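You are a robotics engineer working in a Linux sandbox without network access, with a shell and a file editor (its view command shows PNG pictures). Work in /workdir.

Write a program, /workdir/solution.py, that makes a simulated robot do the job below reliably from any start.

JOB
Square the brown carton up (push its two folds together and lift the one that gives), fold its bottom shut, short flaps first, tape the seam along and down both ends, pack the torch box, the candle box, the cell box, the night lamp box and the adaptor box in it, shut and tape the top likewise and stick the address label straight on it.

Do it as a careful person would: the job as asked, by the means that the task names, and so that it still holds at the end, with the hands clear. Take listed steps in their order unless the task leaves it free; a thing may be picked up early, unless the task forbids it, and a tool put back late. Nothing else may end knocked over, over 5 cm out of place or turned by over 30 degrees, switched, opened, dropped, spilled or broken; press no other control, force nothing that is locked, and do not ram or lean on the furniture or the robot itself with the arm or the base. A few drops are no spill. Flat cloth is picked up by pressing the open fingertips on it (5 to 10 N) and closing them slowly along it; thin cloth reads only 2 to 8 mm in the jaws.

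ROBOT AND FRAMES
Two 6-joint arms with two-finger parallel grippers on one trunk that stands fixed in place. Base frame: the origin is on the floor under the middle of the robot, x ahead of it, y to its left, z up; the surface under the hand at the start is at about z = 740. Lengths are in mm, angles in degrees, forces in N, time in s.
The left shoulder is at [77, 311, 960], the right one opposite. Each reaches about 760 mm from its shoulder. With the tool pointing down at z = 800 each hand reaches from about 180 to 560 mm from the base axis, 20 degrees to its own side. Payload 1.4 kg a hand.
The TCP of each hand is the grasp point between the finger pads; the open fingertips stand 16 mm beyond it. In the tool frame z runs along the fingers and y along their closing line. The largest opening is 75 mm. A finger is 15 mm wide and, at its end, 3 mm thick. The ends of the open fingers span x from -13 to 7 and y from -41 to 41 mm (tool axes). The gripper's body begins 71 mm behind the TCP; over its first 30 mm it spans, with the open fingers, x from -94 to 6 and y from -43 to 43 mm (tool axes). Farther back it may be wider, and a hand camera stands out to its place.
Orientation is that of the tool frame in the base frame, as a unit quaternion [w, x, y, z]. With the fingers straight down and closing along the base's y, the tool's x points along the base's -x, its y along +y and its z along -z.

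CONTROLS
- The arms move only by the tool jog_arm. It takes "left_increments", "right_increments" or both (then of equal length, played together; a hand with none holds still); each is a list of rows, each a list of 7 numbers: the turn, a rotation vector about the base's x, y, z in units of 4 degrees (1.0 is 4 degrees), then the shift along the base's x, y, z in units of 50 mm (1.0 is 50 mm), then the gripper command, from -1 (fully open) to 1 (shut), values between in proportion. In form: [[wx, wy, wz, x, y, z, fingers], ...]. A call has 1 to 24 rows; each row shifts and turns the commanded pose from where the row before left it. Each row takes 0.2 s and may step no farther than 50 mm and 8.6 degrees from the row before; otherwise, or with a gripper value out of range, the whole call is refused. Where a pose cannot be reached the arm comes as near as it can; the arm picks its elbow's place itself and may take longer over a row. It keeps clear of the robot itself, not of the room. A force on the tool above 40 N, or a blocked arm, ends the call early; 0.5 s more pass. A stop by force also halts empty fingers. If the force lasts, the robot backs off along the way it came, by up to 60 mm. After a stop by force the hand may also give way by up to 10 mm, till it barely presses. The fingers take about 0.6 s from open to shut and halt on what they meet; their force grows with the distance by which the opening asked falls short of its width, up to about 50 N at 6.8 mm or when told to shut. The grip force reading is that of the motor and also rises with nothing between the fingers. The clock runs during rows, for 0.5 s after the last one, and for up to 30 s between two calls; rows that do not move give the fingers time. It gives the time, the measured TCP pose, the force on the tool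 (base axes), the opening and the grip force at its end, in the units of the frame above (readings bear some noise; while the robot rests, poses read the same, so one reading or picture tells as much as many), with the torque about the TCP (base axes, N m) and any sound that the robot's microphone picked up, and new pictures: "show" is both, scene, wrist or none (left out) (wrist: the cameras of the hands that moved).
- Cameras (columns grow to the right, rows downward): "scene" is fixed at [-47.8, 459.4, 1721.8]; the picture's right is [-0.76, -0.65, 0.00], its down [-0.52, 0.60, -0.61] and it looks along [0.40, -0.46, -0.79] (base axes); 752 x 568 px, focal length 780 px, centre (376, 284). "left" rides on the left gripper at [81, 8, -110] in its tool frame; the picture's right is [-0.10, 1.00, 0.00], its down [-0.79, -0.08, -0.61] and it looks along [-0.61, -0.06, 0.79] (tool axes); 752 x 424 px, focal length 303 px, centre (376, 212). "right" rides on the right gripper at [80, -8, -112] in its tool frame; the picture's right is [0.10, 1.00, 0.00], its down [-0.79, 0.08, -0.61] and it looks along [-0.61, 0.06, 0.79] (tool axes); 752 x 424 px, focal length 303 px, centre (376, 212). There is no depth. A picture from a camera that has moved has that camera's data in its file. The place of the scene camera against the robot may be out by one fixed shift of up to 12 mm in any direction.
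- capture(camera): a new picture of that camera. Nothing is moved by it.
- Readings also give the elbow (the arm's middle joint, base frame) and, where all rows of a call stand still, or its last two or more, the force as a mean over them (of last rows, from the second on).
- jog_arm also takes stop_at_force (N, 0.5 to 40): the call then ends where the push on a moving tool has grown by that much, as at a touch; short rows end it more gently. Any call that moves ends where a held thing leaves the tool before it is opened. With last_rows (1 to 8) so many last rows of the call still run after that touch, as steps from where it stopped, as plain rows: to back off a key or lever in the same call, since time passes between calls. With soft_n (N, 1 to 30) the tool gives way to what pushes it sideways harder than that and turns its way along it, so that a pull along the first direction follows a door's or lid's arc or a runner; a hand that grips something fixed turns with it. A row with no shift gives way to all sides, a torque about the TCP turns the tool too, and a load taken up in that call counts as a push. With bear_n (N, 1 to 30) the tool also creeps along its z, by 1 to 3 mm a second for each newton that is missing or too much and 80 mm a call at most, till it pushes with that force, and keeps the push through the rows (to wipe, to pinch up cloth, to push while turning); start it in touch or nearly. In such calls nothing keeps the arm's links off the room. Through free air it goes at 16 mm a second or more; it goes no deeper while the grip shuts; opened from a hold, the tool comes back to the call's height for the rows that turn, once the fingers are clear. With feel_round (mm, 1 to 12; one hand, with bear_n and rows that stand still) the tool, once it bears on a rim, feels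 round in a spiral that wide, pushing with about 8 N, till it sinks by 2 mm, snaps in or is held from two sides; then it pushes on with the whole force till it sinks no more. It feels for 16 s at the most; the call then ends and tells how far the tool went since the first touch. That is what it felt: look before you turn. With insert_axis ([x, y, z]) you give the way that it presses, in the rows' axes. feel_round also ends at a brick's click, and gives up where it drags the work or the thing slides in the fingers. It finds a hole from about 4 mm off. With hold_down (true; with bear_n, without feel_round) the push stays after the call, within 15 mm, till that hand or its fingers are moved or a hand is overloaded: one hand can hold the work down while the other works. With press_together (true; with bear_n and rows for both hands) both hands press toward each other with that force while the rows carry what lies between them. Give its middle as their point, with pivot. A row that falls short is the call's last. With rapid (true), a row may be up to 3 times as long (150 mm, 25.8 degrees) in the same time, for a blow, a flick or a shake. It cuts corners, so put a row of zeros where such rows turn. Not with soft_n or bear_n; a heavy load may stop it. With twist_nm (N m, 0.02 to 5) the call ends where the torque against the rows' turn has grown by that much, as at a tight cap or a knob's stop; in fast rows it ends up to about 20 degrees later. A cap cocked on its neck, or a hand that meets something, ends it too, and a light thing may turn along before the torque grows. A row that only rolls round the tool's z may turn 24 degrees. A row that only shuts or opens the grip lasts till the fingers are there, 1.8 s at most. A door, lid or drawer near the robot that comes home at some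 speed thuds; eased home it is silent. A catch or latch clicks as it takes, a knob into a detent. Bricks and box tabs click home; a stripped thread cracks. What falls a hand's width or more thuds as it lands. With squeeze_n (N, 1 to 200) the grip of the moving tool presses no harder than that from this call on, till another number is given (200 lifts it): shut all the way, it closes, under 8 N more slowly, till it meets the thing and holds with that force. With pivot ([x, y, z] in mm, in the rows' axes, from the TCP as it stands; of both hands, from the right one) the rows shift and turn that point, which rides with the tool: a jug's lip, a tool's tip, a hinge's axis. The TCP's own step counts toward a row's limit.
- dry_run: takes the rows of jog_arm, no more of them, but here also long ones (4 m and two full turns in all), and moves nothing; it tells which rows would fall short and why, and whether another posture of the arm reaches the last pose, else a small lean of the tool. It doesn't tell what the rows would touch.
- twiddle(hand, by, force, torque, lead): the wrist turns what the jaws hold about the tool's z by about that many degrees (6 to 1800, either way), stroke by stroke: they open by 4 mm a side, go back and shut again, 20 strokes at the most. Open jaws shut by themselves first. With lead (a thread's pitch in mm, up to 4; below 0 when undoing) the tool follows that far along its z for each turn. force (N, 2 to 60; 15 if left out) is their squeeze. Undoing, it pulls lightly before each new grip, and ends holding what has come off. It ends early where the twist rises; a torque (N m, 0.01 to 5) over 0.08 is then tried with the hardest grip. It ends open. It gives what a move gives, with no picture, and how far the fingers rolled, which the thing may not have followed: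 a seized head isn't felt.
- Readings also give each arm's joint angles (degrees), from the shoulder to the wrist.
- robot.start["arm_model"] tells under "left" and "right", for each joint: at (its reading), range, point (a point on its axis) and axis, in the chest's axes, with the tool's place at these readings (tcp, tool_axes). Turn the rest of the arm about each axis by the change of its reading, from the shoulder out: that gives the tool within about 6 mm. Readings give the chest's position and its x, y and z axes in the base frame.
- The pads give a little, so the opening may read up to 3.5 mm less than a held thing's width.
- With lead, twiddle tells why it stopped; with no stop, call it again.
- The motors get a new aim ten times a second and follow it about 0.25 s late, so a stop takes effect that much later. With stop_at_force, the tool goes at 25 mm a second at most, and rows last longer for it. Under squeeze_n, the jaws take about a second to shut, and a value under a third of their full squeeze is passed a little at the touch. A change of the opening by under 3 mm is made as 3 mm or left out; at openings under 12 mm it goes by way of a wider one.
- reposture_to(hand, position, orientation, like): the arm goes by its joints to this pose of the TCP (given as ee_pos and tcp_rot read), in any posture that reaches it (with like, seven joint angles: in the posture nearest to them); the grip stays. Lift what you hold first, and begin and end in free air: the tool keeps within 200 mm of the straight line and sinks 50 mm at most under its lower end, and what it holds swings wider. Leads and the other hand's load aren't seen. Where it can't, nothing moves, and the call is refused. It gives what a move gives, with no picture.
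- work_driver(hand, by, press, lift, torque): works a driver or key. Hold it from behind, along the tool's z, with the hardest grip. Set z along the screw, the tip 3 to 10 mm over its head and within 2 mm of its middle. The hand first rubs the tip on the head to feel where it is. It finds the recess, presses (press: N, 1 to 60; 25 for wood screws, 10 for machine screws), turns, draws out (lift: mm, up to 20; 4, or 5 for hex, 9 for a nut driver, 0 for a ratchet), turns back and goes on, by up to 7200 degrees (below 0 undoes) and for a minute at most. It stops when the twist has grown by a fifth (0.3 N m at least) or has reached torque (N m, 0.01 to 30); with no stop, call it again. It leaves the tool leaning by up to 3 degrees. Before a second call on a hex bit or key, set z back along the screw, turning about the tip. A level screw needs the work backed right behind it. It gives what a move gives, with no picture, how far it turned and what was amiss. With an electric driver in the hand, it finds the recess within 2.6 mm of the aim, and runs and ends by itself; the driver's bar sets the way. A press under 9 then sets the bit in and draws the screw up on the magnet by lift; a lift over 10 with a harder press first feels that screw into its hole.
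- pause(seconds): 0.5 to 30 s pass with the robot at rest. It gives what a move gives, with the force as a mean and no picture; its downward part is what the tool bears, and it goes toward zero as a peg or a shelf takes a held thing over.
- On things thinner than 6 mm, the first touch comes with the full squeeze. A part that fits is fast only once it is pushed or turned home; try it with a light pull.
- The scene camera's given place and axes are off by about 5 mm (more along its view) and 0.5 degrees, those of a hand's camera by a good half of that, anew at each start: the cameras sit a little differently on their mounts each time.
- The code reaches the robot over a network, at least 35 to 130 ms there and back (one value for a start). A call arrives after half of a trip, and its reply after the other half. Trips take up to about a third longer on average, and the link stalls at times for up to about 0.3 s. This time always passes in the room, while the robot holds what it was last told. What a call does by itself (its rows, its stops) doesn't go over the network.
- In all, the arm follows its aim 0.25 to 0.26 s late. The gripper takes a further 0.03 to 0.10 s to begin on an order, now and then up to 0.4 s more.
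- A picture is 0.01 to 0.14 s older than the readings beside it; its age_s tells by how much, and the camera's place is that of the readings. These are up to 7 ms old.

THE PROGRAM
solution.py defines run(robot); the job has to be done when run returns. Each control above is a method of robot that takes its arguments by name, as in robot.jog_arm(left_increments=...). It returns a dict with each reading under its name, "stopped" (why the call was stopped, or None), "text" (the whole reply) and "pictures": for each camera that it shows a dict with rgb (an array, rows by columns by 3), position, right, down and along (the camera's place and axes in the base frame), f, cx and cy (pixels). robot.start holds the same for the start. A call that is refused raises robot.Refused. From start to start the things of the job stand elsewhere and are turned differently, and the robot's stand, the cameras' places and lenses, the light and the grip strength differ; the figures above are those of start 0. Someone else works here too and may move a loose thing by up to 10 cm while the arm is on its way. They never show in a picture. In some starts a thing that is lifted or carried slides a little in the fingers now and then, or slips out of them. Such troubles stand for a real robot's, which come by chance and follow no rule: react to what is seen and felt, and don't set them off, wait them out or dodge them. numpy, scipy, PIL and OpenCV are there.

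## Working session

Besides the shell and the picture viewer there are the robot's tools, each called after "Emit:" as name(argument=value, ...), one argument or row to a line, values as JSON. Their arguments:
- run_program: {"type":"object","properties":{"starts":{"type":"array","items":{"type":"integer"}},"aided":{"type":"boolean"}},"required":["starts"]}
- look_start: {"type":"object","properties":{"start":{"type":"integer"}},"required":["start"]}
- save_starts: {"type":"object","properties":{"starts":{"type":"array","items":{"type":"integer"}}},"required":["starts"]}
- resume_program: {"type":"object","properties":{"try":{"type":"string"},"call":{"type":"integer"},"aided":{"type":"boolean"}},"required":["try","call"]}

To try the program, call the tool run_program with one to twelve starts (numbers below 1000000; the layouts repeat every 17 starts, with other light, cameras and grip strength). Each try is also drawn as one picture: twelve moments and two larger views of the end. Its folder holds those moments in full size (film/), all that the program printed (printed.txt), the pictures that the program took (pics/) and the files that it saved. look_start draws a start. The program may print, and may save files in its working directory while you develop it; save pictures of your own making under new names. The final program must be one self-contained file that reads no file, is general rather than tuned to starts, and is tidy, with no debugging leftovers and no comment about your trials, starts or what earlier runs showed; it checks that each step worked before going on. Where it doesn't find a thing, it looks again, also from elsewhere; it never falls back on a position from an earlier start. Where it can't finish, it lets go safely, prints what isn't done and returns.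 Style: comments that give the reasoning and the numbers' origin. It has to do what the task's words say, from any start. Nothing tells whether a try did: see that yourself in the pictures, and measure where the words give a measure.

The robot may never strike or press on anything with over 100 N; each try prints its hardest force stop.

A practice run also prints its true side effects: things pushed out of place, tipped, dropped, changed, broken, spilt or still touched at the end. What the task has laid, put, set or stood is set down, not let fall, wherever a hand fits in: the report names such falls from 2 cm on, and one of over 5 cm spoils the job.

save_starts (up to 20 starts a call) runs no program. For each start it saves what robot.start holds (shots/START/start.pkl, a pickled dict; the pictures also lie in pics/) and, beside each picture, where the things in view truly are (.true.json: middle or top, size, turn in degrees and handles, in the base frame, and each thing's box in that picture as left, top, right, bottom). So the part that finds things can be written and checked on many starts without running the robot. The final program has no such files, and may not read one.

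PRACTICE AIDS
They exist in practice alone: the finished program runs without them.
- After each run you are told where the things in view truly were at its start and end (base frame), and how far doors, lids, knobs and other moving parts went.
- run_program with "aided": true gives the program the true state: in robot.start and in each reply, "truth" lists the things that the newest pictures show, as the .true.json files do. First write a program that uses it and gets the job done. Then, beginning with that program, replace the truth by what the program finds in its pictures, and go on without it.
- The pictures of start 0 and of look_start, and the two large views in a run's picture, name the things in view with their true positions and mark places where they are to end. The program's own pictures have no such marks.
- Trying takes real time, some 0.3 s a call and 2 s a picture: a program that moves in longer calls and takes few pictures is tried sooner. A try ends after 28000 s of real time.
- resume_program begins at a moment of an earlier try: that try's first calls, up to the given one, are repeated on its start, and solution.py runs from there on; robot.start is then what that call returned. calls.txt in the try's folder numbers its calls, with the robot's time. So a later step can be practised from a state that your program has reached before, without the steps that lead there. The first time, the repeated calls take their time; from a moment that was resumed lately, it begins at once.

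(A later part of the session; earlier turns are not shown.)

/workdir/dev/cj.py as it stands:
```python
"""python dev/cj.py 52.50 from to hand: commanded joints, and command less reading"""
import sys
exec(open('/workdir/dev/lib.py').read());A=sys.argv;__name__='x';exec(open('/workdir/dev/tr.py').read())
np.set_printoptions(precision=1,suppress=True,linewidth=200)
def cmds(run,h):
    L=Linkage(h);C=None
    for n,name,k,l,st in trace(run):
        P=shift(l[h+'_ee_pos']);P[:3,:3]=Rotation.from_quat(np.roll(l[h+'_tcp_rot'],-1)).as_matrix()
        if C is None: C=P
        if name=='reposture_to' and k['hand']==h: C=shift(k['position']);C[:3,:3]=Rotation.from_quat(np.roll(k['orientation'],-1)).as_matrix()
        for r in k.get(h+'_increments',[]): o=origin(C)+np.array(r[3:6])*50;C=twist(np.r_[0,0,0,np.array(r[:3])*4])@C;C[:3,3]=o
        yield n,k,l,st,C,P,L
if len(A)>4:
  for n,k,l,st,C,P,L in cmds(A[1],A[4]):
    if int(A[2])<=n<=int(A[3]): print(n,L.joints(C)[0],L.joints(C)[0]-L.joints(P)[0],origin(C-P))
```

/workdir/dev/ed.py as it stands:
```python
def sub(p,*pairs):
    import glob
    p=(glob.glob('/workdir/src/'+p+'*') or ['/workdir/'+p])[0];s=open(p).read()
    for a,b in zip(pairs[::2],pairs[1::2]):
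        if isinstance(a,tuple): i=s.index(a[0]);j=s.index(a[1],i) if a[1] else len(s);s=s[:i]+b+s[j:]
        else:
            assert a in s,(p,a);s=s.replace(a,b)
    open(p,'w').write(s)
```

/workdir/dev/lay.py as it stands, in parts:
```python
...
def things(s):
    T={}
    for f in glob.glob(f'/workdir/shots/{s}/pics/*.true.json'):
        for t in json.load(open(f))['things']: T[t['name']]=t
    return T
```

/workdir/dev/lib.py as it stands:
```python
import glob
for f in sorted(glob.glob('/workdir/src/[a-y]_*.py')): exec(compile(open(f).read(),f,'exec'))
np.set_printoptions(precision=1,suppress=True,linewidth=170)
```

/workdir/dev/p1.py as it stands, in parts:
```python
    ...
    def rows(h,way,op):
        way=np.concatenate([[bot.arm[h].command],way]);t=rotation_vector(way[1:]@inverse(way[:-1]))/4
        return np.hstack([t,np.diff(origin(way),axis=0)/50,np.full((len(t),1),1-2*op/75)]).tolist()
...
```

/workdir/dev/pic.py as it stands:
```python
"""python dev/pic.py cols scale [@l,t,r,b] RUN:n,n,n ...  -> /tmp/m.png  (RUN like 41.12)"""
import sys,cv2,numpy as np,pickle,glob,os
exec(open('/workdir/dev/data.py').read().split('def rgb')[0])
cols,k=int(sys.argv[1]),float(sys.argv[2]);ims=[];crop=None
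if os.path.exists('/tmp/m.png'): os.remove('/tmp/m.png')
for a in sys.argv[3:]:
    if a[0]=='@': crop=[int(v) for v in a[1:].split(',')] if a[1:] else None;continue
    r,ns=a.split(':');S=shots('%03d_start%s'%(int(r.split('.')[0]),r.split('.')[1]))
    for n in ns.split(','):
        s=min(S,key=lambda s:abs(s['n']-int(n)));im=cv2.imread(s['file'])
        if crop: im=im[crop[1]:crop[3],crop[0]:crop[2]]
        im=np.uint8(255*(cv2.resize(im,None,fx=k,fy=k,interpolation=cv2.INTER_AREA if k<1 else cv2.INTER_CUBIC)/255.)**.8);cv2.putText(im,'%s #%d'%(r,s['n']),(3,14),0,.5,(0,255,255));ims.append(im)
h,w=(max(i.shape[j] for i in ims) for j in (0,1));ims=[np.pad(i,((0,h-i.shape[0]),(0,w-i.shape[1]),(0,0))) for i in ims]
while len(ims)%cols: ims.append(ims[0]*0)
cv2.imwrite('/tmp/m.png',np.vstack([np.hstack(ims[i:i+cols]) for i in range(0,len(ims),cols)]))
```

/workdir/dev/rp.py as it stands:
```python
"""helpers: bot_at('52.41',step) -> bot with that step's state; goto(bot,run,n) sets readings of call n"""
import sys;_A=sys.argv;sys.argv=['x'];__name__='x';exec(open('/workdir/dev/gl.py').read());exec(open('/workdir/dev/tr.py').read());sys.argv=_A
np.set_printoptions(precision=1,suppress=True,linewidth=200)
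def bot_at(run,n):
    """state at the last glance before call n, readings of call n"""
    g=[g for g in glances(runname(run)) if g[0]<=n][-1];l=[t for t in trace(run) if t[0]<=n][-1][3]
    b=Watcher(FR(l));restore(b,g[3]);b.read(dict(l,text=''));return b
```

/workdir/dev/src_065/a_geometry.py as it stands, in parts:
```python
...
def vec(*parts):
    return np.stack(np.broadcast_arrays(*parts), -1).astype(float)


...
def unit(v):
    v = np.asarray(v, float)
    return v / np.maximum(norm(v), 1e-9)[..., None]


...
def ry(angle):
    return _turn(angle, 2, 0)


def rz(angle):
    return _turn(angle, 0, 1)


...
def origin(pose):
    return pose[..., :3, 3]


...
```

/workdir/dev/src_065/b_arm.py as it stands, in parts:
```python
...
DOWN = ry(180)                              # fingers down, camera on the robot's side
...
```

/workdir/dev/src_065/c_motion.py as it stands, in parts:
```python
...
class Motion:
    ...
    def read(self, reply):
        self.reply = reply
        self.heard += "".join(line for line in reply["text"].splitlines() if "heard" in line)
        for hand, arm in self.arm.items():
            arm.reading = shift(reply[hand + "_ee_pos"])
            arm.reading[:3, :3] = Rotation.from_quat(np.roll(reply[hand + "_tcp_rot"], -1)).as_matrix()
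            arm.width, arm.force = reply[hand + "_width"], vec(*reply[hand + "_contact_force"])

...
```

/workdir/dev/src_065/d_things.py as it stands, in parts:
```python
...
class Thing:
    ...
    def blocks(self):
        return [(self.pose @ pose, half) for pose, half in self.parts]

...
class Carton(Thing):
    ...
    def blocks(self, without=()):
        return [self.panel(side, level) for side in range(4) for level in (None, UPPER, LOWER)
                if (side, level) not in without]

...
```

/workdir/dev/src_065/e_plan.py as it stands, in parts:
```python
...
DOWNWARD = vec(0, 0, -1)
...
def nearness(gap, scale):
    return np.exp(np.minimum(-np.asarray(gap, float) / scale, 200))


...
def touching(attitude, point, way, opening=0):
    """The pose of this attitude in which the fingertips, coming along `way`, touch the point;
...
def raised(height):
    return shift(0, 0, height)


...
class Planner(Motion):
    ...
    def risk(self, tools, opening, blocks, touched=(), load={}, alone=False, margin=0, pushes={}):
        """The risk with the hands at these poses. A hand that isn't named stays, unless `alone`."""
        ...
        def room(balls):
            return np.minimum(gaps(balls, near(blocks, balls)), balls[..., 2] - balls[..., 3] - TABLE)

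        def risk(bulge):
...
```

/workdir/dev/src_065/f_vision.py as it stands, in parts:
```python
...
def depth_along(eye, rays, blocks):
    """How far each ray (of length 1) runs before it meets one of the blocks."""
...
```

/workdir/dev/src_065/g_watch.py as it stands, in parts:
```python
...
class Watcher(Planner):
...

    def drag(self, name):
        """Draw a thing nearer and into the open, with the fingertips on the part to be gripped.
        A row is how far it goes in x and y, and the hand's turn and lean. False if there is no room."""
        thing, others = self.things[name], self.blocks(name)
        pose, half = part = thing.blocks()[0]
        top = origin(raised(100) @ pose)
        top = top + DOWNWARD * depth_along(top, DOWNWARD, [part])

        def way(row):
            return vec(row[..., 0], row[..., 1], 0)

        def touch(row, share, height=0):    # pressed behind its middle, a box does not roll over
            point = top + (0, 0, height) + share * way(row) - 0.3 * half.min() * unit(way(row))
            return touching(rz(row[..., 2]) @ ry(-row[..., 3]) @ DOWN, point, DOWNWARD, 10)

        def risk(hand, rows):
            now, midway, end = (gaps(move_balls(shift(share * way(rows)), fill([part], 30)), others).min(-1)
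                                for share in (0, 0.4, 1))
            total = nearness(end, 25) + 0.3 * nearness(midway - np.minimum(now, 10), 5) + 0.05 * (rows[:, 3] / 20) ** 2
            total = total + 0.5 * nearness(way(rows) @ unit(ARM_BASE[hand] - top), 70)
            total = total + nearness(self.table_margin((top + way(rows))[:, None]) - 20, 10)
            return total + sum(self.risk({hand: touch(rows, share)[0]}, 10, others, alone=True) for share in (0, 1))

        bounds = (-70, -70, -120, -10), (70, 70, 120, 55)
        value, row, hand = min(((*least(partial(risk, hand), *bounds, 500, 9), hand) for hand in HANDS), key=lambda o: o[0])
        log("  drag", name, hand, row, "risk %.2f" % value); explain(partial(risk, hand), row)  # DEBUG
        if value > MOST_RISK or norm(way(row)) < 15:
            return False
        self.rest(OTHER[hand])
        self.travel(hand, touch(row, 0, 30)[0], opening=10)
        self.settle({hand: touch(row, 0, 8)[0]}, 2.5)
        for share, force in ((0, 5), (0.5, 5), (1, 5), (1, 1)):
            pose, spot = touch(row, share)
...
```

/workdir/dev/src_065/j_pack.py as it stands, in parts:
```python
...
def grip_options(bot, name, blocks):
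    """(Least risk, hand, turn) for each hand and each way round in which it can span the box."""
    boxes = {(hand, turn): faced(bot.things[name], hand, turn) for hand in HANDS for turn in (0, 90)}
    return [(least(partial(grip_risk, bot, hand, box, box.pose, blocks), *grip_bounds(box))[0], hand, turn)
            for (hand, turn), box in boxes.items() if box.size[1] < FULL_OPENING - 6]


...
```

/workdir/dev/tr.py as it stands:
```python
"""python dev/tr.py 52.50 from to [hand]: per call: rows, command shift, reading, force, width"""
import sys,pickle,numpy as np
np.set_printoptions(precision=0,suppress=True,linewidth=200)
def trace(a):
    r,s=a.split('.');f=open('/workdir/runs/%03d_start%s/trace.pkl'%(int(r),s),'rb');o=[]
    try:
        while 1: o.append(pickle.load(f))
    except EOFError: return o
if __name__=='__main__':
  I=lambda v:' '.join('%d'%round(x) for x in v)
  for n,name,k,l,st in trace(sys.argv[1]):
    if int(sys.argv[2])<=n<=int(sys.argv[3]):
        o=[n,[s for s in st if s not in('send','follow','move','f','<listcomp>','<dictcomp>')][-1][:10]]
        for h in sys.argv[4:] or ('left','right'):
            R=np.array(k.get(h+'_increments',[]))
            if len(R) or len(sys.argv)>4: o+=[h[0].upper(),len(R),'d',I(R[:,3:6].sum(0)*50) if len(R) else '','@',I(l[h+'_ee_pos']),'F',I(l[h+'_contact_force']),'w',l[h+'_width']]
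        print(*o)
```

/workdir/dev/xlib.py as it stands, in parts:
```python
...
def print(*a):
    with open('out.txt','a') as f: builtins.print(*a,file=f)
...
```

```bash
cd /workdir && python - <<'E'
exec(open('/workdir/dev/ed.py').read())
sub('g_',
('''    def drag(self, name):''','''        def risk(hand, rows):
            now, midway'''),
'''    def drag(self, name):
        """Draw a thing nearer and into the open, with the fingertips on the part to be gripped.
        A row is how far it goes in x and y, the hand's turn, lean and roll, and how far ahead of
        the middle it presses. False if there is no room."""
        thing, others = self.things[name], self.blocks(name)
        pose, half = part = thing.blocks()[0]
        top = origin(raised(100) @ pose)
        top = top + DOWNWARD * depth_along(top, DOWNWARD, [part])

        def way(row):
            return vec(row[..., 0], row[..., 1], 0)

        def touch(row, share, height=0):
            point = top + (0, 0, height) + share * way(row) + row[..., 5:] * half.min() * unit(way(row))
            return touching(rz(row[..., 2]) @ ry(-row[..., 3]) @ DOWN @ rz(row[..., 4]), point, DOWNWARD, 10)

''',
'''            total = total + 0.5 * nearness(way(rows) @ unit''',
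'''            total = total + 0.5 * (rows[:, 5] + 0.3) ** 2       # pressed behind its middle, a box does not roll over
            total = total + 0.5 * nearness(way(rows) @ unit''',
'0.05 * (rows[:, 3] / 20) ** 2','0.05 * (rows[:, 3] / 25) ** 2',
'bounds = (-70, -70, -120, -10), (70, 70, 120, 55)','bounds = (-70, -70, -90, -10, -100, -0.3), (70, 70, 90, 80, 100, 0.7)',
'*bounds, 500, 9), hand)','*bounds, 900, 16), hand)')
E
cat > /tmp/q4.py <<'E'
import sys
exec(open('/workdir/dev/rp.py').read())
log=lambda *a:print(*a)
b=bot_at('67.118',759)
class Stop(Exception): pass
def rest(*a): raise Stop
b.rest=rest
print({n:origin(t.pose).round() for n,t in b.things.items()})
for x,y in ((759,-22),(775,-22),(759,-80),(770,60),(700,60),(680,79)):
    t=b.things['adaptor box'];t.pose[:2,3]=x,y
    t0=time.time();print(x,y,np.round(min(grip_options(b,'adaptor box',b.blocks('adaptor box')))[0],2))
    try: b.drag('adaptor box')
    except Stop: pass
    print(time.time()-t0)
E
export OMP_NUM_THREADS=1 OPENBLAS_NUM_THREADS=1; sed -i '1i import time' /tmp/q4.py; python /tmp/q4.py; python dev/pic.py 2 1 67.118:538,539,548,570
```

```text
{'carton': array([459., 108., 793.]), 'board': array([889., -43., 873.]), 'table': array([ 693., -203.,  740.]), 'feeder': array([ 735., -368.,  815.]), 'adaptor box': array([752., -19., 760.]), 'gun': array([ 418., -367.,  769.])}
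759 -22 30.44
  drag adaptor box right [-70.  -70.   35.5  67.3 -86.9  -0.1] risk 0.57
1.0860035419464111
775 -22 111.67
  drag adaptor box right [-70.  -70.   35.7  74.4 -81.5   0.2] risk 0.83
1.0707433223724365
759 -80 2.64
  drag adaptor box right [-70.  -70.    5.1  57.3  89.2  -0.2] risk 0.46
1.072322130203247
770 60 85.66
  drag adaptor box left [-27.6  32.5 -54.2  75.3  58.6   0.7] risk 3.93
1.1047744750976562
700 60 1.63
  drag adaptor box right [-44.4 -70.   61.3  63.  -77.3  -0.1] risk 0.61
1.1334505081176758
680 79 1.0
  drag adaptor box right [-34.2 -69.6  75.   72.7 -77.5  -0.2] risk 0.77
1.121434211730957
```

View /tmp/m.png

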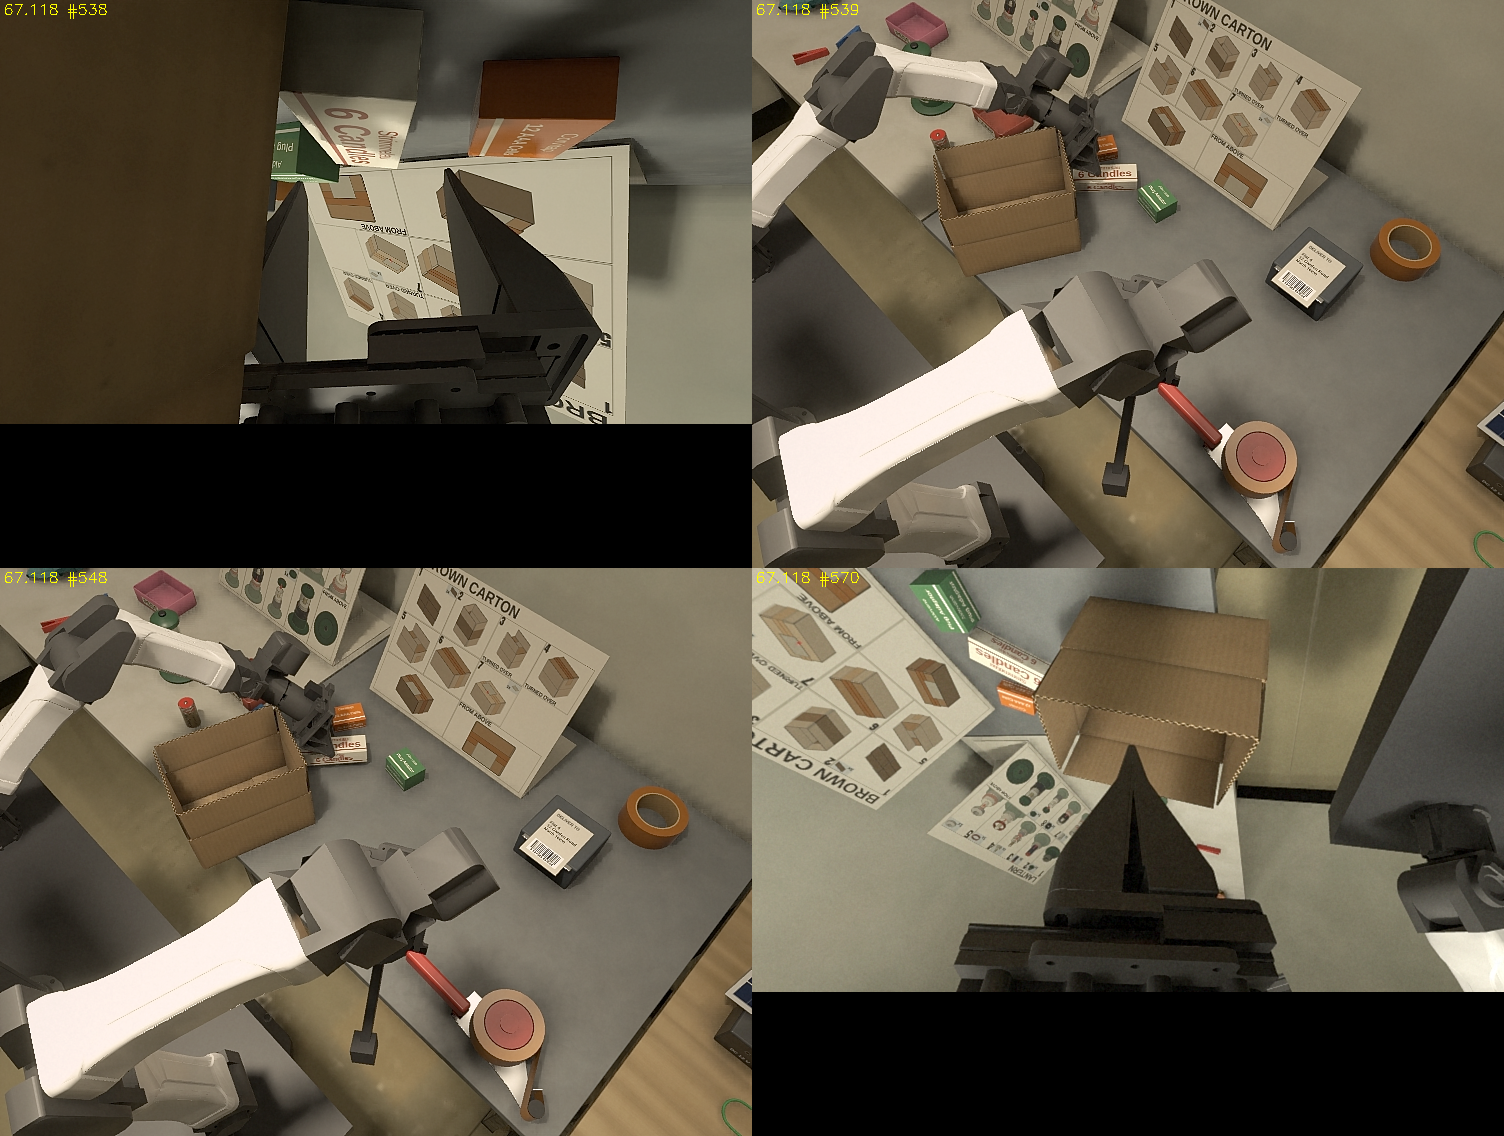

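```bash
cd /workdir && python dev/tr.py 67.118 536 566 left; python dev/cj.py 67.118 540 552 left | cut -c1-200; cat src/c_*.py
```

```text
537 travel L 12 d 2 -104 -152 @ 662 100 785 F -4 0 2 w 68.6
540 settle L 3 d 13 -22 -37 @ 663 78 732 F -2 1 2 w 68.6
541 settle L 2 d 5 0 18 @ 679 74 767 F -10 3 3 w 68.6
542 settle L 2 d -10 3 -28 @ 664 78 731 F 6 -2 -1 w 68.6
543 settle L 2 d 7 -3 19 @ 664 78 733 F 0 -1 -1 w 68.6
544 fingers L 7 d 0 0 0 @ 675 75 756 F 1 -1 1 w 46.9
545 pick_box L 4 d -12 19 49 @ 669 90 818 F -11 2 3 w 46.9
546 anchor L 0 d  @ 675 87 835 F 0 0 2 w 46.5
547 anchor L 0 d  @ 663 91 817 F -9 2 0 w 46.5
549 wait L 0 d  @ 665 90 820 F -8 1 0 w 46.5
550 travel L 4 d 2 -16 -21 @ 662 79 778 F 8 -2 -4 w 46.5
551 settle L 2 d 10 -4 -16 @ 650 84 722 F 0 0 -1 w 46.5
552 anchor L 0 d  @ 645 85 718 F -4 1 1 w 46.5
553 anchor L 0 d  @ 638 88 703 F 3 -1 -3 w 46.5
554 wait L 0 d  @ 681 76 754 F 4 -1 2 w 46.5
555 travel L 24 d 21 -9 75 @ 667 79 789 F -4 2 0 w 45.8
556 settle L 2 d 6 -5 -23 @ 669 76 762 F 1 0 -1 w 45.5
557 settle L 1 d 5 -1 12 @ 679 73 777 F -8 2 0 w 45.8
558 settle L 2 d -6 2 -16 @ 671 75 757 F -3 0 0 w 45.8
559 settle L 2 d 4 2 16 @ 671 76 767 F -4 1 -1 w 45.5
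560 put_box L 4 d 4 -1 -20 @ 680 73 766 F 2 0 -1 w 45.5
561 fingers L 3 d 0 0 0 @ 684 73 769 F -2 0 1 w 74.5
562 free_hand L 6 d -11 22 68 @ 672 94 835 F -10 2 1 w 74.5
563 anchor L 0 d  @ 666 95 826 F -7 1 -1 w 74.5
564 anchor L 0 d  @ 669 94 831 F -6 1 0 w 74.5
565 free_hand L 4 d -25 24 41 @ 649 116 870 F 5 -1 -1 w 74.5
566 travel L 16 d -342 224 209 @ 308 342 1086 F 2 1 3 w 74.5
540 [ 15.   84.9  27.9  28.   65.7 -10.3] [ 0.3 -5.5 10.4 -6.7  0.4  0.3] [ 2.2 -2.9  6.8]
541 [ 14.9  79.3  36.6  22.   66.  -10.4] [ 0.3 -1.1  3.7 -1.   0.5  0.1] [-8.6  0.2 -9.9]
542 [ 14.9  84.7  30.1  27.5  66.  -11.1] [ 0.2 -2.3  5.  -2.6  0.1 -0.2] [-3.7 -0.5 -2. ]
543 [ 14.9  82.2  32.   25.6  65.2 -11. ] [ 0.1 -6.   9.9 -6.2 -0.2 -0.1] [ 2.6 -2.8 15. ]
544 [ 14.9  82.2  32.   25.6  65.2 -11. ] [ 0.1 -3.2  8.  -3.8 -0.2  0.2] [-8.5 -0.  -8. ]
545 [ 13.3  67.4  51.3  19.9  64.5 -11.8] [-0.1  1.6 -0.7  4.1 -0.4 -0.2] [-14.3   4.1 -21.1]
546 [ 13.5  65.8  52.   15.8  64.9 -11.6] [-0.   1.5 -0.7  2.1  0.2 -0.1] [ -6.6   2.6 -16.9]
547 [ 13.5  65.8  52.   15.8  64.9 -11.6] [-0.1  1.2 -2.2  0.4 -0.   0.1] [ 5.4 -0.6  0.7]
549 [ 13.5  65.8  52.   15.8  64.9 -11.6] [-0.   1.2 -1.7  0.4  0.1 -0. ] [ 3.7 -0.3 -1.9]
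550 [ 14.8  79.7  26.1  33.5  65.1 -11.4] [ 0.2 -0.5 -2.  -0.3 -0.3  0.1] [ 8.7 -5.  18.9]
551 [ 14.9  82.7  24.9  29.   65.1 -10.7] [ 0.3 -6.8  4.6 -7.7 -0.6  0.4] [ 30.9 -13.3  59.6]
552 [ 14.6  89.4  20.3  36.7  65.7 -11.1] [-0.1  0.1 -0.5 -1.  -0.3 -0. ] [ 5.  -1.6  3.7]
# ---------------------------------------------------------------------------------------------
# Moving. The joints are soft, so the command leads them: by their give under the force that is
# wanted, by their friction, and by whatever lag the last reading still showed.
# ---------------------------------------------------------------------------------------------

FRICTION = vec(0.15, 0.5, 0.35, 0.25, 0.25, 0.25)   # degrees by which a moving joint trails
ROW_TIME, ROW_SHIFT, ROW_TURN, ROWS = 0.2, 48.0, 8.3, 24
NO_PUSH = (vec(0, 0, 0), vec(0, 0, 0))


class Trouble(Exception):
    """A step has not worked."""


class Arm(Linkage):
    """What is known about one arm. Readings and commands are those of the `ideal` linkage."""

    least_bend = 12.0       # toward a pose that is out of reach, the elbow keeps off its stop

    def __init__(self, hand):
        super().__init__(hand)
        self.ideal = Linkage(hand)
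        self.offset = np.zeros(6)       # true joint angles less their readings
        self.reading = self.command = None
        self.anchored = False           # whether the command is known, not just estimated
        self.opening = self.width = FULL_OPENING
        self.force = np.zeros(3)
        self.lag = np.zeros(6)
        self.sense = np.zeros(6)        # the way in which each joint last moved
        self.push = NO_PUSH             # (force in base axes, point in the tool frame)
        self.weight = NO_PUSH           # likewise, to bear what is carried
        self.holds = self.held = None   # the name of what is carried, and that thing

    @property
    def q(self):
        return self.ideal.joints(self.reading)[0] + self.offset

    @property
    def pose(self):
        return self.tool_pose(self.q)

    @property
    def load(self):
        return None if self.held is None else fill(self.held.blocks(), 45)

    def spare(self, q):
        return np.minimum(super().spare(q), super().spare(q - self.offset))

    def lead(self, q, push):
        return sum(self.give(q, *load) for load in (push, self.weight) if load is not NO_PUSH) - self.offset

    def commands(self, path, push):
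        """The joint commands that take the arm through the joint angles of `path`."""
        out, before = [self.ideal.joints(self.command)[0]], self.q
        for q in path:
            self.sense = np.where(np.abs(q - before) > 0.15, np.sign(q - before), self.sense)
            out.append(np.clip(q + self.lead(q, push) + self.lag + FRICTION * self.sense,
                               JOINT_LOW + [0, 0, 2, 0, 0, 0], JOINT_HIGH))
            before = q
        self.push = push
        return np.array(out)

    def lag_now(self):
        return (self.ideal.joints(self.command)[0] - self.q - self.lead(self.q, self.push)
                - FRICTION * self.sense)


class Motion:
    """Both arms, moved along paths of joint angles."""

    def __init__(self, robot):
        self.robot, self.heard = robot, ""
        self.elbow_room = 0.0       # the added room that plans leave round the arms
        self.arm = {hand: Arm(hand) for hand in HANDS}
        self.read(robot.start)
        for hand, arm in self.arm.items():
            arm.opening = arm.width
            self.anchor(hand)

    def read(self, reply):
        self.reply = reply
        self.heard += "".join(line for line in reply["text"].splitlines() if "heard" in line)
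        for hand, arm in self.arm.items():
            arm.reading = shift(reply[hand + "_ee_pos"])
            arm.reading[:3, :3] = Rotation.from_quat(np.roll(reply[hand + "_tcp_rot"], -1)).as_matrix()
            arm.width, arm.force = reply[hand + "_width"], vec(*reply[hand + "_contact_force"])

    def send(self, poses, **options):
        """Command these poses, one a row. False if the robot would not go all the way."""
        rows = {}
        for hand, way in poses.items():
            arm, way = self.arm[hand], np.concatenate([[self.arm[hand].command], way])
            turns = rotation_vector(way[1:] @ inverse(way[:-1])) / 4
            fingers = np.full((len(turns), 1), np.clip(1 - 2 * arm.opening / FULL_OPENING, -1, 1))
            rows[hand] = np.hstack([turns, np.diff(origin(way), axis=0) / 50, fingers]).tolist()
            arm.command = way[-1]
        for first in range(0, len(turns), ROWS):
            part = {hand + "_increments": r[first:first + ROWS] for hand, r in rows.items()}
            self.read(self.robot.jog_arm(**part, **options))
            stopped = self.reply["stopped"]
            if stopped or "out of reach" in self.reply["text"]:
                for hand in HANDS if stopped else poses:
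                    self.anchor(hand)
                if stopped:
                    raise Trouble(str(stopped))
                return False
        return True

    def anchor(self, hand):
        """After a call has ended early the command is unknown; this sets it to the reading."""
        arm, reply = self.arm[hand], self.reply
        arm.command, arm.lag, arm.push, arm.anchored = arm.reading, np.zeros(6), NO_PUSH, True
        try:
            self.read(self.robot.reposture_to(
                hand=hand, position=list(reply[hand + "_ee_pos"]),
                orientation=list(reply[hand + "_tcp_rot"]), like=list(reply[hand + "_joint angles"])))
        except self.robot.Refused:
            arm.anchored = False
            arm.command = arm.ideal.tool_pose(arm.q - arm.offset + arm.give(arm.q, -arm.force, (0, 0, 0)))

    def follow(self, paths, pushes=None, speed=80.0, learn=0.0):
        """Take the arms through equally long paths of joint angles, ending with the given pushes.

        `learn` is the share of a free hand's remaining error that later commands make up for."""
        knots = {h: self.arm[h].commands(path, (pushes or {}).get(h, NO_PUSH))
                 for h, path in paths.items()}
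        count = len(next(iter(knots.values())))

        def poses_at(times):
            return {h: self.arm[h].ideal.tool_pose(vec(*[np.interp(times, range(count), j) for j in k.T]))
                    for h, k in knots.items()}

        fine = np.linspace(0, count - 1, 24 * count)
        step = min(ROW_SHIFT, speed * ROW_TIME)
        turn = min(ROW_TURN, step / 3)      # a degree swings the wrist by about 3 mm
        lengths = np.max([np.maximum(norm(np.diff(origin(p), axis=0)) / step,
                                     norm(rotation_vector(p[1:] @ inverse(p[:-1]))) / turn)
                          for p in poses_at(fine).values()], 0)
        along = np.r_[0, np.cumsum(lengths + 1e-9)]
        # Fast moves begin and end with shorter rows, so that the soft wrist does not swing.
        ramp = [0.3, 0.65] if speed > 100 and along[-1] > 1 else []
        sizes = np.cumsum(ramp + [1] * int(np.ceil(along[-1] - 2 * sum(ramp))) + ramp[::-1])
        done = self.send(poses_at(np.interp(sizes / sizes[-1] * along[-1], along, fine)))
        for arm in [self.arm[hand] for hand in paths if done]:
            if not arm.push[0].any():
                arm.lag = arm.lag + learn * (arm.lag_now() - arm.lag)
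        return done

    def move(self, poses, pushes=None, speed=80.0, learn=0.0):
        """The same for one tool pose, or a list of them, for each hand."""
        paths = {h: self.arm[h].joints(np.reshape(p, (-1, 4, 4)))[0] for h, p in poses.items()}
        return self.follow(paths, pushes, speed, learn)

    def settle(self, poses, within=1.5, speed=80.0):
        """Go to poses in free air and correct until the fingertips are there."""
        for _ in range(4):
            self.move(poses, speed=speed, learn=0.9)
            if any(int(newtons) > 7 for newtons in re.findall(r"leant on .* up to (\d+) N", self.reply["text"])):
                self.elbow_room += 10
                raise Trouble("something is in the arm's way")
            if any(norm(self.arm[hand].force) > 15 for hand in poses):     # more than the joints' friction
                raise Trouble("something is in the hand's way")
            if all(norm(origin(self.arm[h].pose) - origin(p)) < within for h, p in poses.items()):
                break

    def relax(self, *hands):
        """Forget the lag that was learnt under a load."""
        for hand in hands:
            self.arm[hand].lag = np.zeros(6)

    def fingers(self, hand, opening, squeeze=200, rows=3):
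        """Open or shut one hand at rest; gives the width that it then reads."""
        arm = self.arm[hand]
        arm.opening = opening
        self.send({hand: [arm.command] * rows}, squeeze_n=squeeze)
        return arm.width

    def wait(self, seconds):
        self.read(self.robot.pause(seconds=seconds))
```

```bash
cd /workdir && cat dev/cj.py; cat > /tmp/q5.py <<'E'
import sys;sys.path.insert(0,'/workdir/dev')
from tr import *
np.set_printoptions(precision=1,suppress=True,linewidth=200)
for n,name,k,l,st in trace('67.118'):
    if 537<=n<=562: print(n,name[:4],np.array(l['left_joint angles']),np.array(l['left_ee_pos']),round(l['time'],1),(l.get('text') or '')[:0])
E
python /tmp/q5.py; sed -n '/^class Linkage/,$p' src/b_*.py
```

```text
"""python dev/cj.py 52.50 from to hand: commanded joints, and command less reading"""
import sys
exec(open('/workdir/dev/lib.py').read());A=sys.argv;__name__='x';exec(open('/workdir/dev/tr.py').read())
np.set_printoptions(precision=1,suppress=True,linewidth=200)
def cmds(run,h):
    L=Linkage(h);C=None
    for n,name,k,l,st in trace(run):
        P=shift(l[h+'_ee_pos']);P[:3,:3]=Rotation.from_quat(np.roll(l[h+'_tcp_rot'],-1)).as_matrix()
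        if C is None: C=P
        if name=='reposture_to' and k['hand']==h: C=shift(k['position']);C[:3,:3]=Rotation.from_quat(np.roll(k['orientation'],-1)).as_matrix()
        for r in k.get(h+'_increments',[]): o=origin(C)+np.array(r[3:6])*50;C=twist(np.r_[0,0,0,np.array(r[:3])*4])@C;C[:3,3]=o
        yield n,k,l,st,C,P,L
if len(A)>4:
  for n,k,l,st,C,P,L in cmds(A[1],A[4]):
    if int(A[2])<=n<=int(A[3]): print(n,L.joints(C)[0],L.joints(C)[0]-L.joints(P)[0],origin(C-P))
class Linkage:
    """The geometry of one arm."""

    least_bend = 0.0

    def __init__(self, hand, error=np.zeros(6)):
        self.mirror, self.base = MIRROR[hand], shift(ARM_BASE[hand]) @ twist(error)

    def links(self, q):
        """The frame after each of the six joints."""
        q, s = np.moveaxis(np.asarray(q, float), -1, 0), self.mirror
        frames = [self.base @ rz(s * q[0])]
        for step in (shift(20, 0, 0) @ ry(q[1]), shift(0, 0, 264) @ ry(q[2] - 90),
                     shift(245, 0, 60) @ ry(q[3]), shift(74, 0, 0) @ rz(s * (90 - q[4])), rx(s * q[5])):
            frames.append(frames[-1] @ step)
        return frames

    def tool_pose(self, q):
        return self.links(q)[-1] @ FLANGE

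    def joints(self, tool):
        """Joint angles for a tool pose, and the degrees left to the nearest limit (< 0: no reach)."""
        s, wrist = self.mirror, inverse(self.base) @ tool @ inverse(FLANGE)
        x, y, z = np.moveaxis(origin(wrist), -1, 0)
        azimuth = atan2(y, x)
        m = rz(-azimuth) @ wrist
        yaw = np.degrees(np.arcsin(np.clip(m[..., 1, 0], -1, 1)))
        pitch = wrap(atan2(-m[..., 2, 0], m[..., 0, 0]) - 60) + 60
        roll = atan2(-m[..., 1, 2], m[..., 1, 1])
        out, up = np.hypot(x, y) - 20 - 74 * cos(pitch), z + 74 * sin(pitch)
        upper, fore, span = 264.0, np.hypot(245, 60), np.hypot(out, up)
        bend = np.degrees(np.arccos(np.clip((span**2 - upper**2 - fore**2) / (2 * upper * fore), -1, 1)))
        lacking = np.maximum(0, self.least_bend - bend)
        bend = bend + lacking
        shoulder = atan2(out, up) - atan2(fore * sin(bend), upper + fore * cos(bend))
        elbow = bend + atan2(60, 245)
        q = vec(s * azimuth, shoulder, elbow, pitch + 90 - shoulder - elbow, 90 - s * yaw, s * roll)
        return q, self.spare(q) - lacking - np.maximum(0, span - upper - fore) / 3

    def spare(self, q):
        return np.minimum(q - JOINT_LOW, JOINT_HIGH - q).min(-1)

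    def give(self, q, force, at):
        """How far the command has to lead the joints for the tool point `at` to push with `force`."""
        s, frames = self.mirror, self.links(q)
        point = place(frames[-1] @ FLANGE, at)
        axes = ((2, s), (1, 1), (1, 1), (1, 1), (2, -s), (0, s))
        torque = [sign * (np.cross(f[..., :3, axis], point - origin(f)) * force).sum(-1) / 1000
                  for f, (axis, sign) in zip(frames, axes)]
        return np.degrees(vec(*torque) / STIFFNESS)

    def balls(self, q, opening, load=None):
        """The balls of fingers, palm, arm and whatever it carries, in this order."""
        frames = self.links(q)
        tool = frames[-1] @ FLANGE
        parts = [move_balls(tool, hand_balls(opening))] + [move_balls(frames[i], b) for i, b in ARM]
        return np.concatenate(parts + ([] if load is None else [move_balls(tool, load)]), -2)

Traceback (most recent call last):
  File "/tmp/q5.py", line 5, in <module>
    if 537<=n<=562: print(n,name[:4],np.array(l['left_joint angles']),np.array(l['left_ee_pos']),round(l['time'],1),(l.get('text') or '')[:0])
                                                                                                       ~^^^^^^^^
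KeyError: 'time'
```

```bash
cd /workdir && sed -i "s/,round(l\['time'\],1),(l.get('text') or '')\[:0\])/,list(l) if n==537 else '')/" /tmp/q5.py; python /tmp/q5.py | cut -c1-330; grep -n "JOINT_LOW\b\|STIFFNESS =" src/b_*.py | head -3; sed -n 536,553p runs/067_start118/calls.txt | cut -c1-200
```

```text
537 jog_ [ 12.8  72.4   0.   43.   24.8  65.1 -11.8] [662.1  99.7 785. ] ['left_ee_pos', 'left_tcp_rot', 'left_contact_force', 'left_moment', 'left_width', 'left_finger_force', 'left_joint angles', 'left_elbow', 'right_ee_pos', 'right_tcp_rot', 'right_contact_force', 'right_moment', 'right_width', 'right_finger_force', 'right_jo
540 jog_ [ 14.7  90.2   0.   18.   34.4  65.3 -10.6] [663.   77.7 731.9] 
541 jog_ [ 14.7  80.5   0.   32.9  23.   65.5 -10.5] [678.6  74.3 766.6] 
542 jog_ [ 14.8  87.    0.   25.   30.1  65.9 -10.8] [663.6  78.5 730.6] 
543 jog_ [ 14.7  87.6   0.   23.4  31.1  65.4 -10.9] [664.   77.7 732.8] 
544 jog_ [ 14.7  85.2   0.   24.4  29.3  65.4 -11.1] [675.1  74.9 755.8] 
545 jog_ [ 13.5  65.9   0.   51.8  16.   64.9 -11.6] [668.8  90.  817.8] 
546 repo [ 13.5  64.3   0.   52.9  13.6  64.7 -11.5] [675.4  87.4 834.7] 
547 repo [ 13.5  64.7   0.   54.1  15.4  64.9 -11.6] [663.4  90.6 817.1] 
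549 paus [ 13.5  64.7   0.   53.7  15.5  64.9 -11.6] [665.1  90.3 819.7] 
550 jog_ [ 14.7  80.4   0.   27.7  34.1  65.4 -11.5] [662.   79.  778.1] 
551 jog_ [ 14.6  89.1   0.   20.9  36.4  65.8 -11.1] [650.1  83.7 721.8] 
552 repo [ 14.6  89.3   0.   20.9  37.6  66.  -11. ] [645.1  85.3 718.1] 
553 repo [ 14.6  91.4   0.   19.3  38.9  66.  -11.1] [638.   87.6 703.4] 
554 paus [ 14.6  89.    0.   17.4  31.6  65.9 -11.3] [681.   75.7 753.9] 
555 jog_ [ 14.7  79.4   0.   27.7  33.6  66.  -11.3] [667.   79.1 788.9] 
556 jog_ [ 14.8  84.3   0.   23.9  32.5  65.5 -11.1] [668.9  76.  762.2] 
557 jog_ [ 14.8  81.2   0.   28.6  27.1  65.3 -11.2] [678.9  73.2 777. ] 
558 jog_ [ 14.7  84.5   0.   25.1  30.1  65.1 -10.9] [671.2  74.7 757.3] 
559 jog_ [ 14.8  82.4   0.   27.2  30.   65.6 -11.3] [671.3  75.8 767. ] 
560 jog_ [ 14.8  83.3   0.   26.7  26.9  65.5 -11.4] [680.4  73.3 765.9] 
561 jog_ [ 14.7  82.4   0.   28.7  24.4  65.5 -11.4] [684.3  73.1 769.4] 
562 jog_ [ 13.   63.7   0.   53.4  14.8  64.2 -12.7] [672.4  93.6 834.9] 
10:JOINT_LOW = vec(-148, -88, 20, -88, 2, -118)
13:STIFFNESS = vec(80, 80, 80, 10, 10, 10)     # N m per radian: reported force over the joints' lag
108:        return np.minimum(q - JOINT_LOW, JOINT_HIGH - q).min(-1)
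536 824.7 s capture
537 833.9 s jog_arm
538 834.0 s capture
539 834.1 s capture
540 835.4 s jog_arm
541 836.4 s jog_arm
542 837.3 s jog_arm
543 838.3 s jog_arm
544 841.6 s jog_arm
545 843.5 s jog_arm
546 844.3 s reposture_to
547 845.1 s reposture_to
548 845.1 s capture
549 848.7 s pause
550 850.1 s jog_arm
551 851.8 s jog_arm
552 852.5 s reposture_to
553 853.3 s reposture_to
```

```bash
cd /workdir; ls src; wc -l src/*; cat src/k_label.py; grep -n "def feeder_at" -A22 src/d_things.py; grep -n "LABEL" src/*.py | head -40
```

```text
a_geometry.py
b_arm.py
c_motion.py
d_things.py
e_plan.py
f_vision.py
g_watch.py
h_carton.py
i_tape.py
j_pack.py
k_label.py
z_run.py
   131 src/a_geometry.py
   126 src/b_arm.py
   181 src/c_motion.py
   228 src/d_things.py
   195 src/e_plan.py
   312 src/f_vision.py
   279 src/g_watch.py
   705 src/h_carton.py
   317 src/i_tape.py
   241 src/j_pack.py
    90 src/k_label.py
    77 src/z_run.py
  2882 total
# ---------------------------------------------------------------------------------------------
# The label. It is pinched by the end that sticks out of the feeder and laid along the seam, its
# drooping far end first. The left hand dabs that end down before the right one lets go.
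# ---------------------------------------------------------------------------------------------


def label_grip(row):
    """The hand on the label, 22 mm in from its end. A row is its turn, its pitch and its side."""
    return (shift(22 - LABEL[0] / 2, 0, 0) @ rz(row[..., 0]) @ ry(90 + row[..., 1])
            @ rz(90 + 180 * np.round(row[..., 2])) @ raised(-TIP))


def plan_dabs(bot, label, places, right_tools):
    """How the left hand presses on the label at these places along it, clear of the right one."""
    def dab(row, along, height=0):
        return touching(label @ rx(-row[..., 0]) @ ry(-row[..., 1]) @ rz(row[..., 2]) @ DOWN,
                        place(label, (along, 0, height)), DOWNWARD)

    def risk(rows):
        return 0.02 * ((rows[:, :2] / 30) ** 2).sum(-1) + sum(
            bot.risk({"left": dab(rows, along)[0], "right": tool}, 0, bot.blocks("carton", "label"),
                     bot.things["carton"].blocks(), margin=5) for along in places for tool in right_tools)

    return partial(dab, choose(risk, (0, -30, -150), (50, 45, 150), "press the label on"))


def take_label(bot, attempt):
    top = levelled(bot.look("carton", HANDS, carton_freedom(3, 2)).pose) @ raised(TOP)
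    feeder, others = bot.look("feeder", ["right"]), bot.blocks("feeder")

    def risk(rows):
        total = 0.01 * (rows[:, 0] / 30) ** 2 + 0.03 * ((rows[:, 1] - 15) / 10) ** 2
        for at in (feeder.pose, feeder.pose @ shift(-40, 0, 0), top @ raised(20), top @ shift(-50, 0, 20)):
            total = total + bot.risk({"right": at @ label_grip(rows)}, 20, others + feeder.blocks()[1:], alone=True)
        return total

    grip = bot.label_grip = label_grip(choose(risk, (-60, 0, 0), (60, 35, 1), "take the label"))
    bot.rest("left")
    bot.hover("right", "feeder", lambda thing: thing.pose @ shift(-45, 0, 0) @ grip, 30)
    label = bot.things["feeder"].pose
    bot.settle({"right": label @ shift(-28, 0, 0) @ grip})
    bot.settle({"right": label @ grip})
    bot.fingers("right", 0)
    bot.move({"right": raised(25) @ label @ grip}, speed=40)
    bot.move({"right": raised(130) @ label @ grip})
    # The label is too thin to be felt in the fingers, but the feeder is dark without it.
    if bot.shows("white", place(label, vec(*np.meshgrid(range(5, 50, 8), range(-24, 25, 8)), 0)), ["right", "scene"]) > 0.45:
        raise Trouble("the label was missed")
    bot.arm["right"].holds = "label"


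def lay_label(bot, attempt):
    if "label" in bot.things:
        return
    if attempt:
        bot.look("carton", ["left"], carton_freedom(3, 2))
        bot.rest("left")
    top, grip = levelled(bot.things["carton"].pose) @ raised(TOP), bot.label_grip
    bot.travel("right", top @ shift(15, 0, 95) @ grip, 150)
    bot.confirm_carton()
    bot.settle({"right": top @ shift(15, 0, 75) @ grip})
    drawn_back = top @ shift(-50, 0, 20) @ grip
    dab = plan_dabs(bot, top, [25], [top @ shift(-4, 0, 20) @ grip, drawn_back])
    try:
        bot.move({"right": [top @ shift(*step) @ grip for step in ((8, 0, 50), (0, 0, 30), (-4, 0, 20))]}, speed=40)
        bot.travel("left", dab(25, 35)[0], opening=0)
        for force in (0, 6):
            bot.press("left", dab(25), force)
    finally:    # its far end sticks to the carton by now
        bot.things["label"], bot.arm["right"].holds = label_at(top @ raised(2)), None
        bot.fingers("right", 16)
        bot.move({"right": drawn_back}, speed=30)
    peek(bot, "left", "right")  # DEBUG
    bot.move({"left": dab(25, 50)[0]}, speed=150)


def press_label(bot, attempt):
    bot.rest(*HANDS)
    dab, places = plan_dabs(bot, bot.things["label"].pose, (-47, 47), [bot.arm["right"].pose]), (47, 0, -25, -47)
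    bot.travel("left", dab(places[0], 35)[0], opening=0)
    for last, along in zip(places[:1] + places, places):
        bot.move({"left": [dab(last, 18)[0], dab(along, 18)[0], dab(along)[0]]})
        bot.press("left", dab(along), 6)
    bot.move({"left": dab(places[-1], 50)[0]}, speed=150)
    label, carton = bot.look("label", ["left"]), bot.look("carton", ["left"], carton_freedom(1, 1))
    log("  label at", origin(inverse(carton.pose) @ label.pose), heading(inverse(carton.pose) @ label.pose))  # DEBUG
    if abs(wrap(heading(label.pose) - heading(carton.pose), 180)) > 8:
        raise Trouble("the label sits askew")


117:def feeder_at(pose):
118-    """The label feeder. Its origin is the middle of the label, which sticks out toward -x."""
119-    label, body = block((0, 0, 0), LABEL), block((32, 0, -38), (109, 113, 74))
120-    return Thing(pose, [label, body], [("white", label), ("black", body)])
121-
122-
123-def board_at(pose):
124-    """The leaflet that leans at the back of the table."""
125-    sheet = ry(BOARD_LEAN), vec(2, 420, 297) / 2
126-    return Thing(pose, [sheet], [("white", sheet)])
127-
128-
129-def table_at(pose):
130-    """The table's top. Its parts are the spaces to keep out of: the strip at its back where spares
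131-    are kept, the wall behind it, and what stands on the benches to its left and right."""
132-    border = [b for s in (-1, 1) for b in (block((335 * s, 0, 0), (30, 930, 1)), block((0, 450 * s, 0), (700, 30, 1)))]
133-    return Thing(pose, [block((260, 0, 30), (180, 930, 60)), block((400, 0, 300), (100, 2000, 600)),
134-                        block((0, 700, 35), (700, 400, 70)), block((0, 840, 100), (700, 400, 200)),
135-                        block((230, 700, 130), (240, 440, 260)), block((50, -740, 125), (600, 400, 250))],
136-                 [("grey", block((0, 0, 0), TABLE_SIZE))], [("grey", strip) for strip in border])
137-
138-
139-class Carton(Thing):
src/d_things.py:12:LABEL, LABEL_LEVEL = vec(114, 76, 0.3), TABLE + 75
src/d_things.py:113:    sheet = block((0, 0, 0), LABEL)
src/d_things.py:119:    label, body = block((0, 0, 0), LABEL), block((32, 0, -38), (109, 113, 74))
src/g_watch.py:94:                  "feeder": feeder_at(table @ shift(0, 0, LABEL_LEVEL))}
src/k_label.py:9:    return (shift(22 - LABEL[0] / 2, 0, 0) @ rz(row[..., 0]) @ ry(90 + row[..., 1])
```

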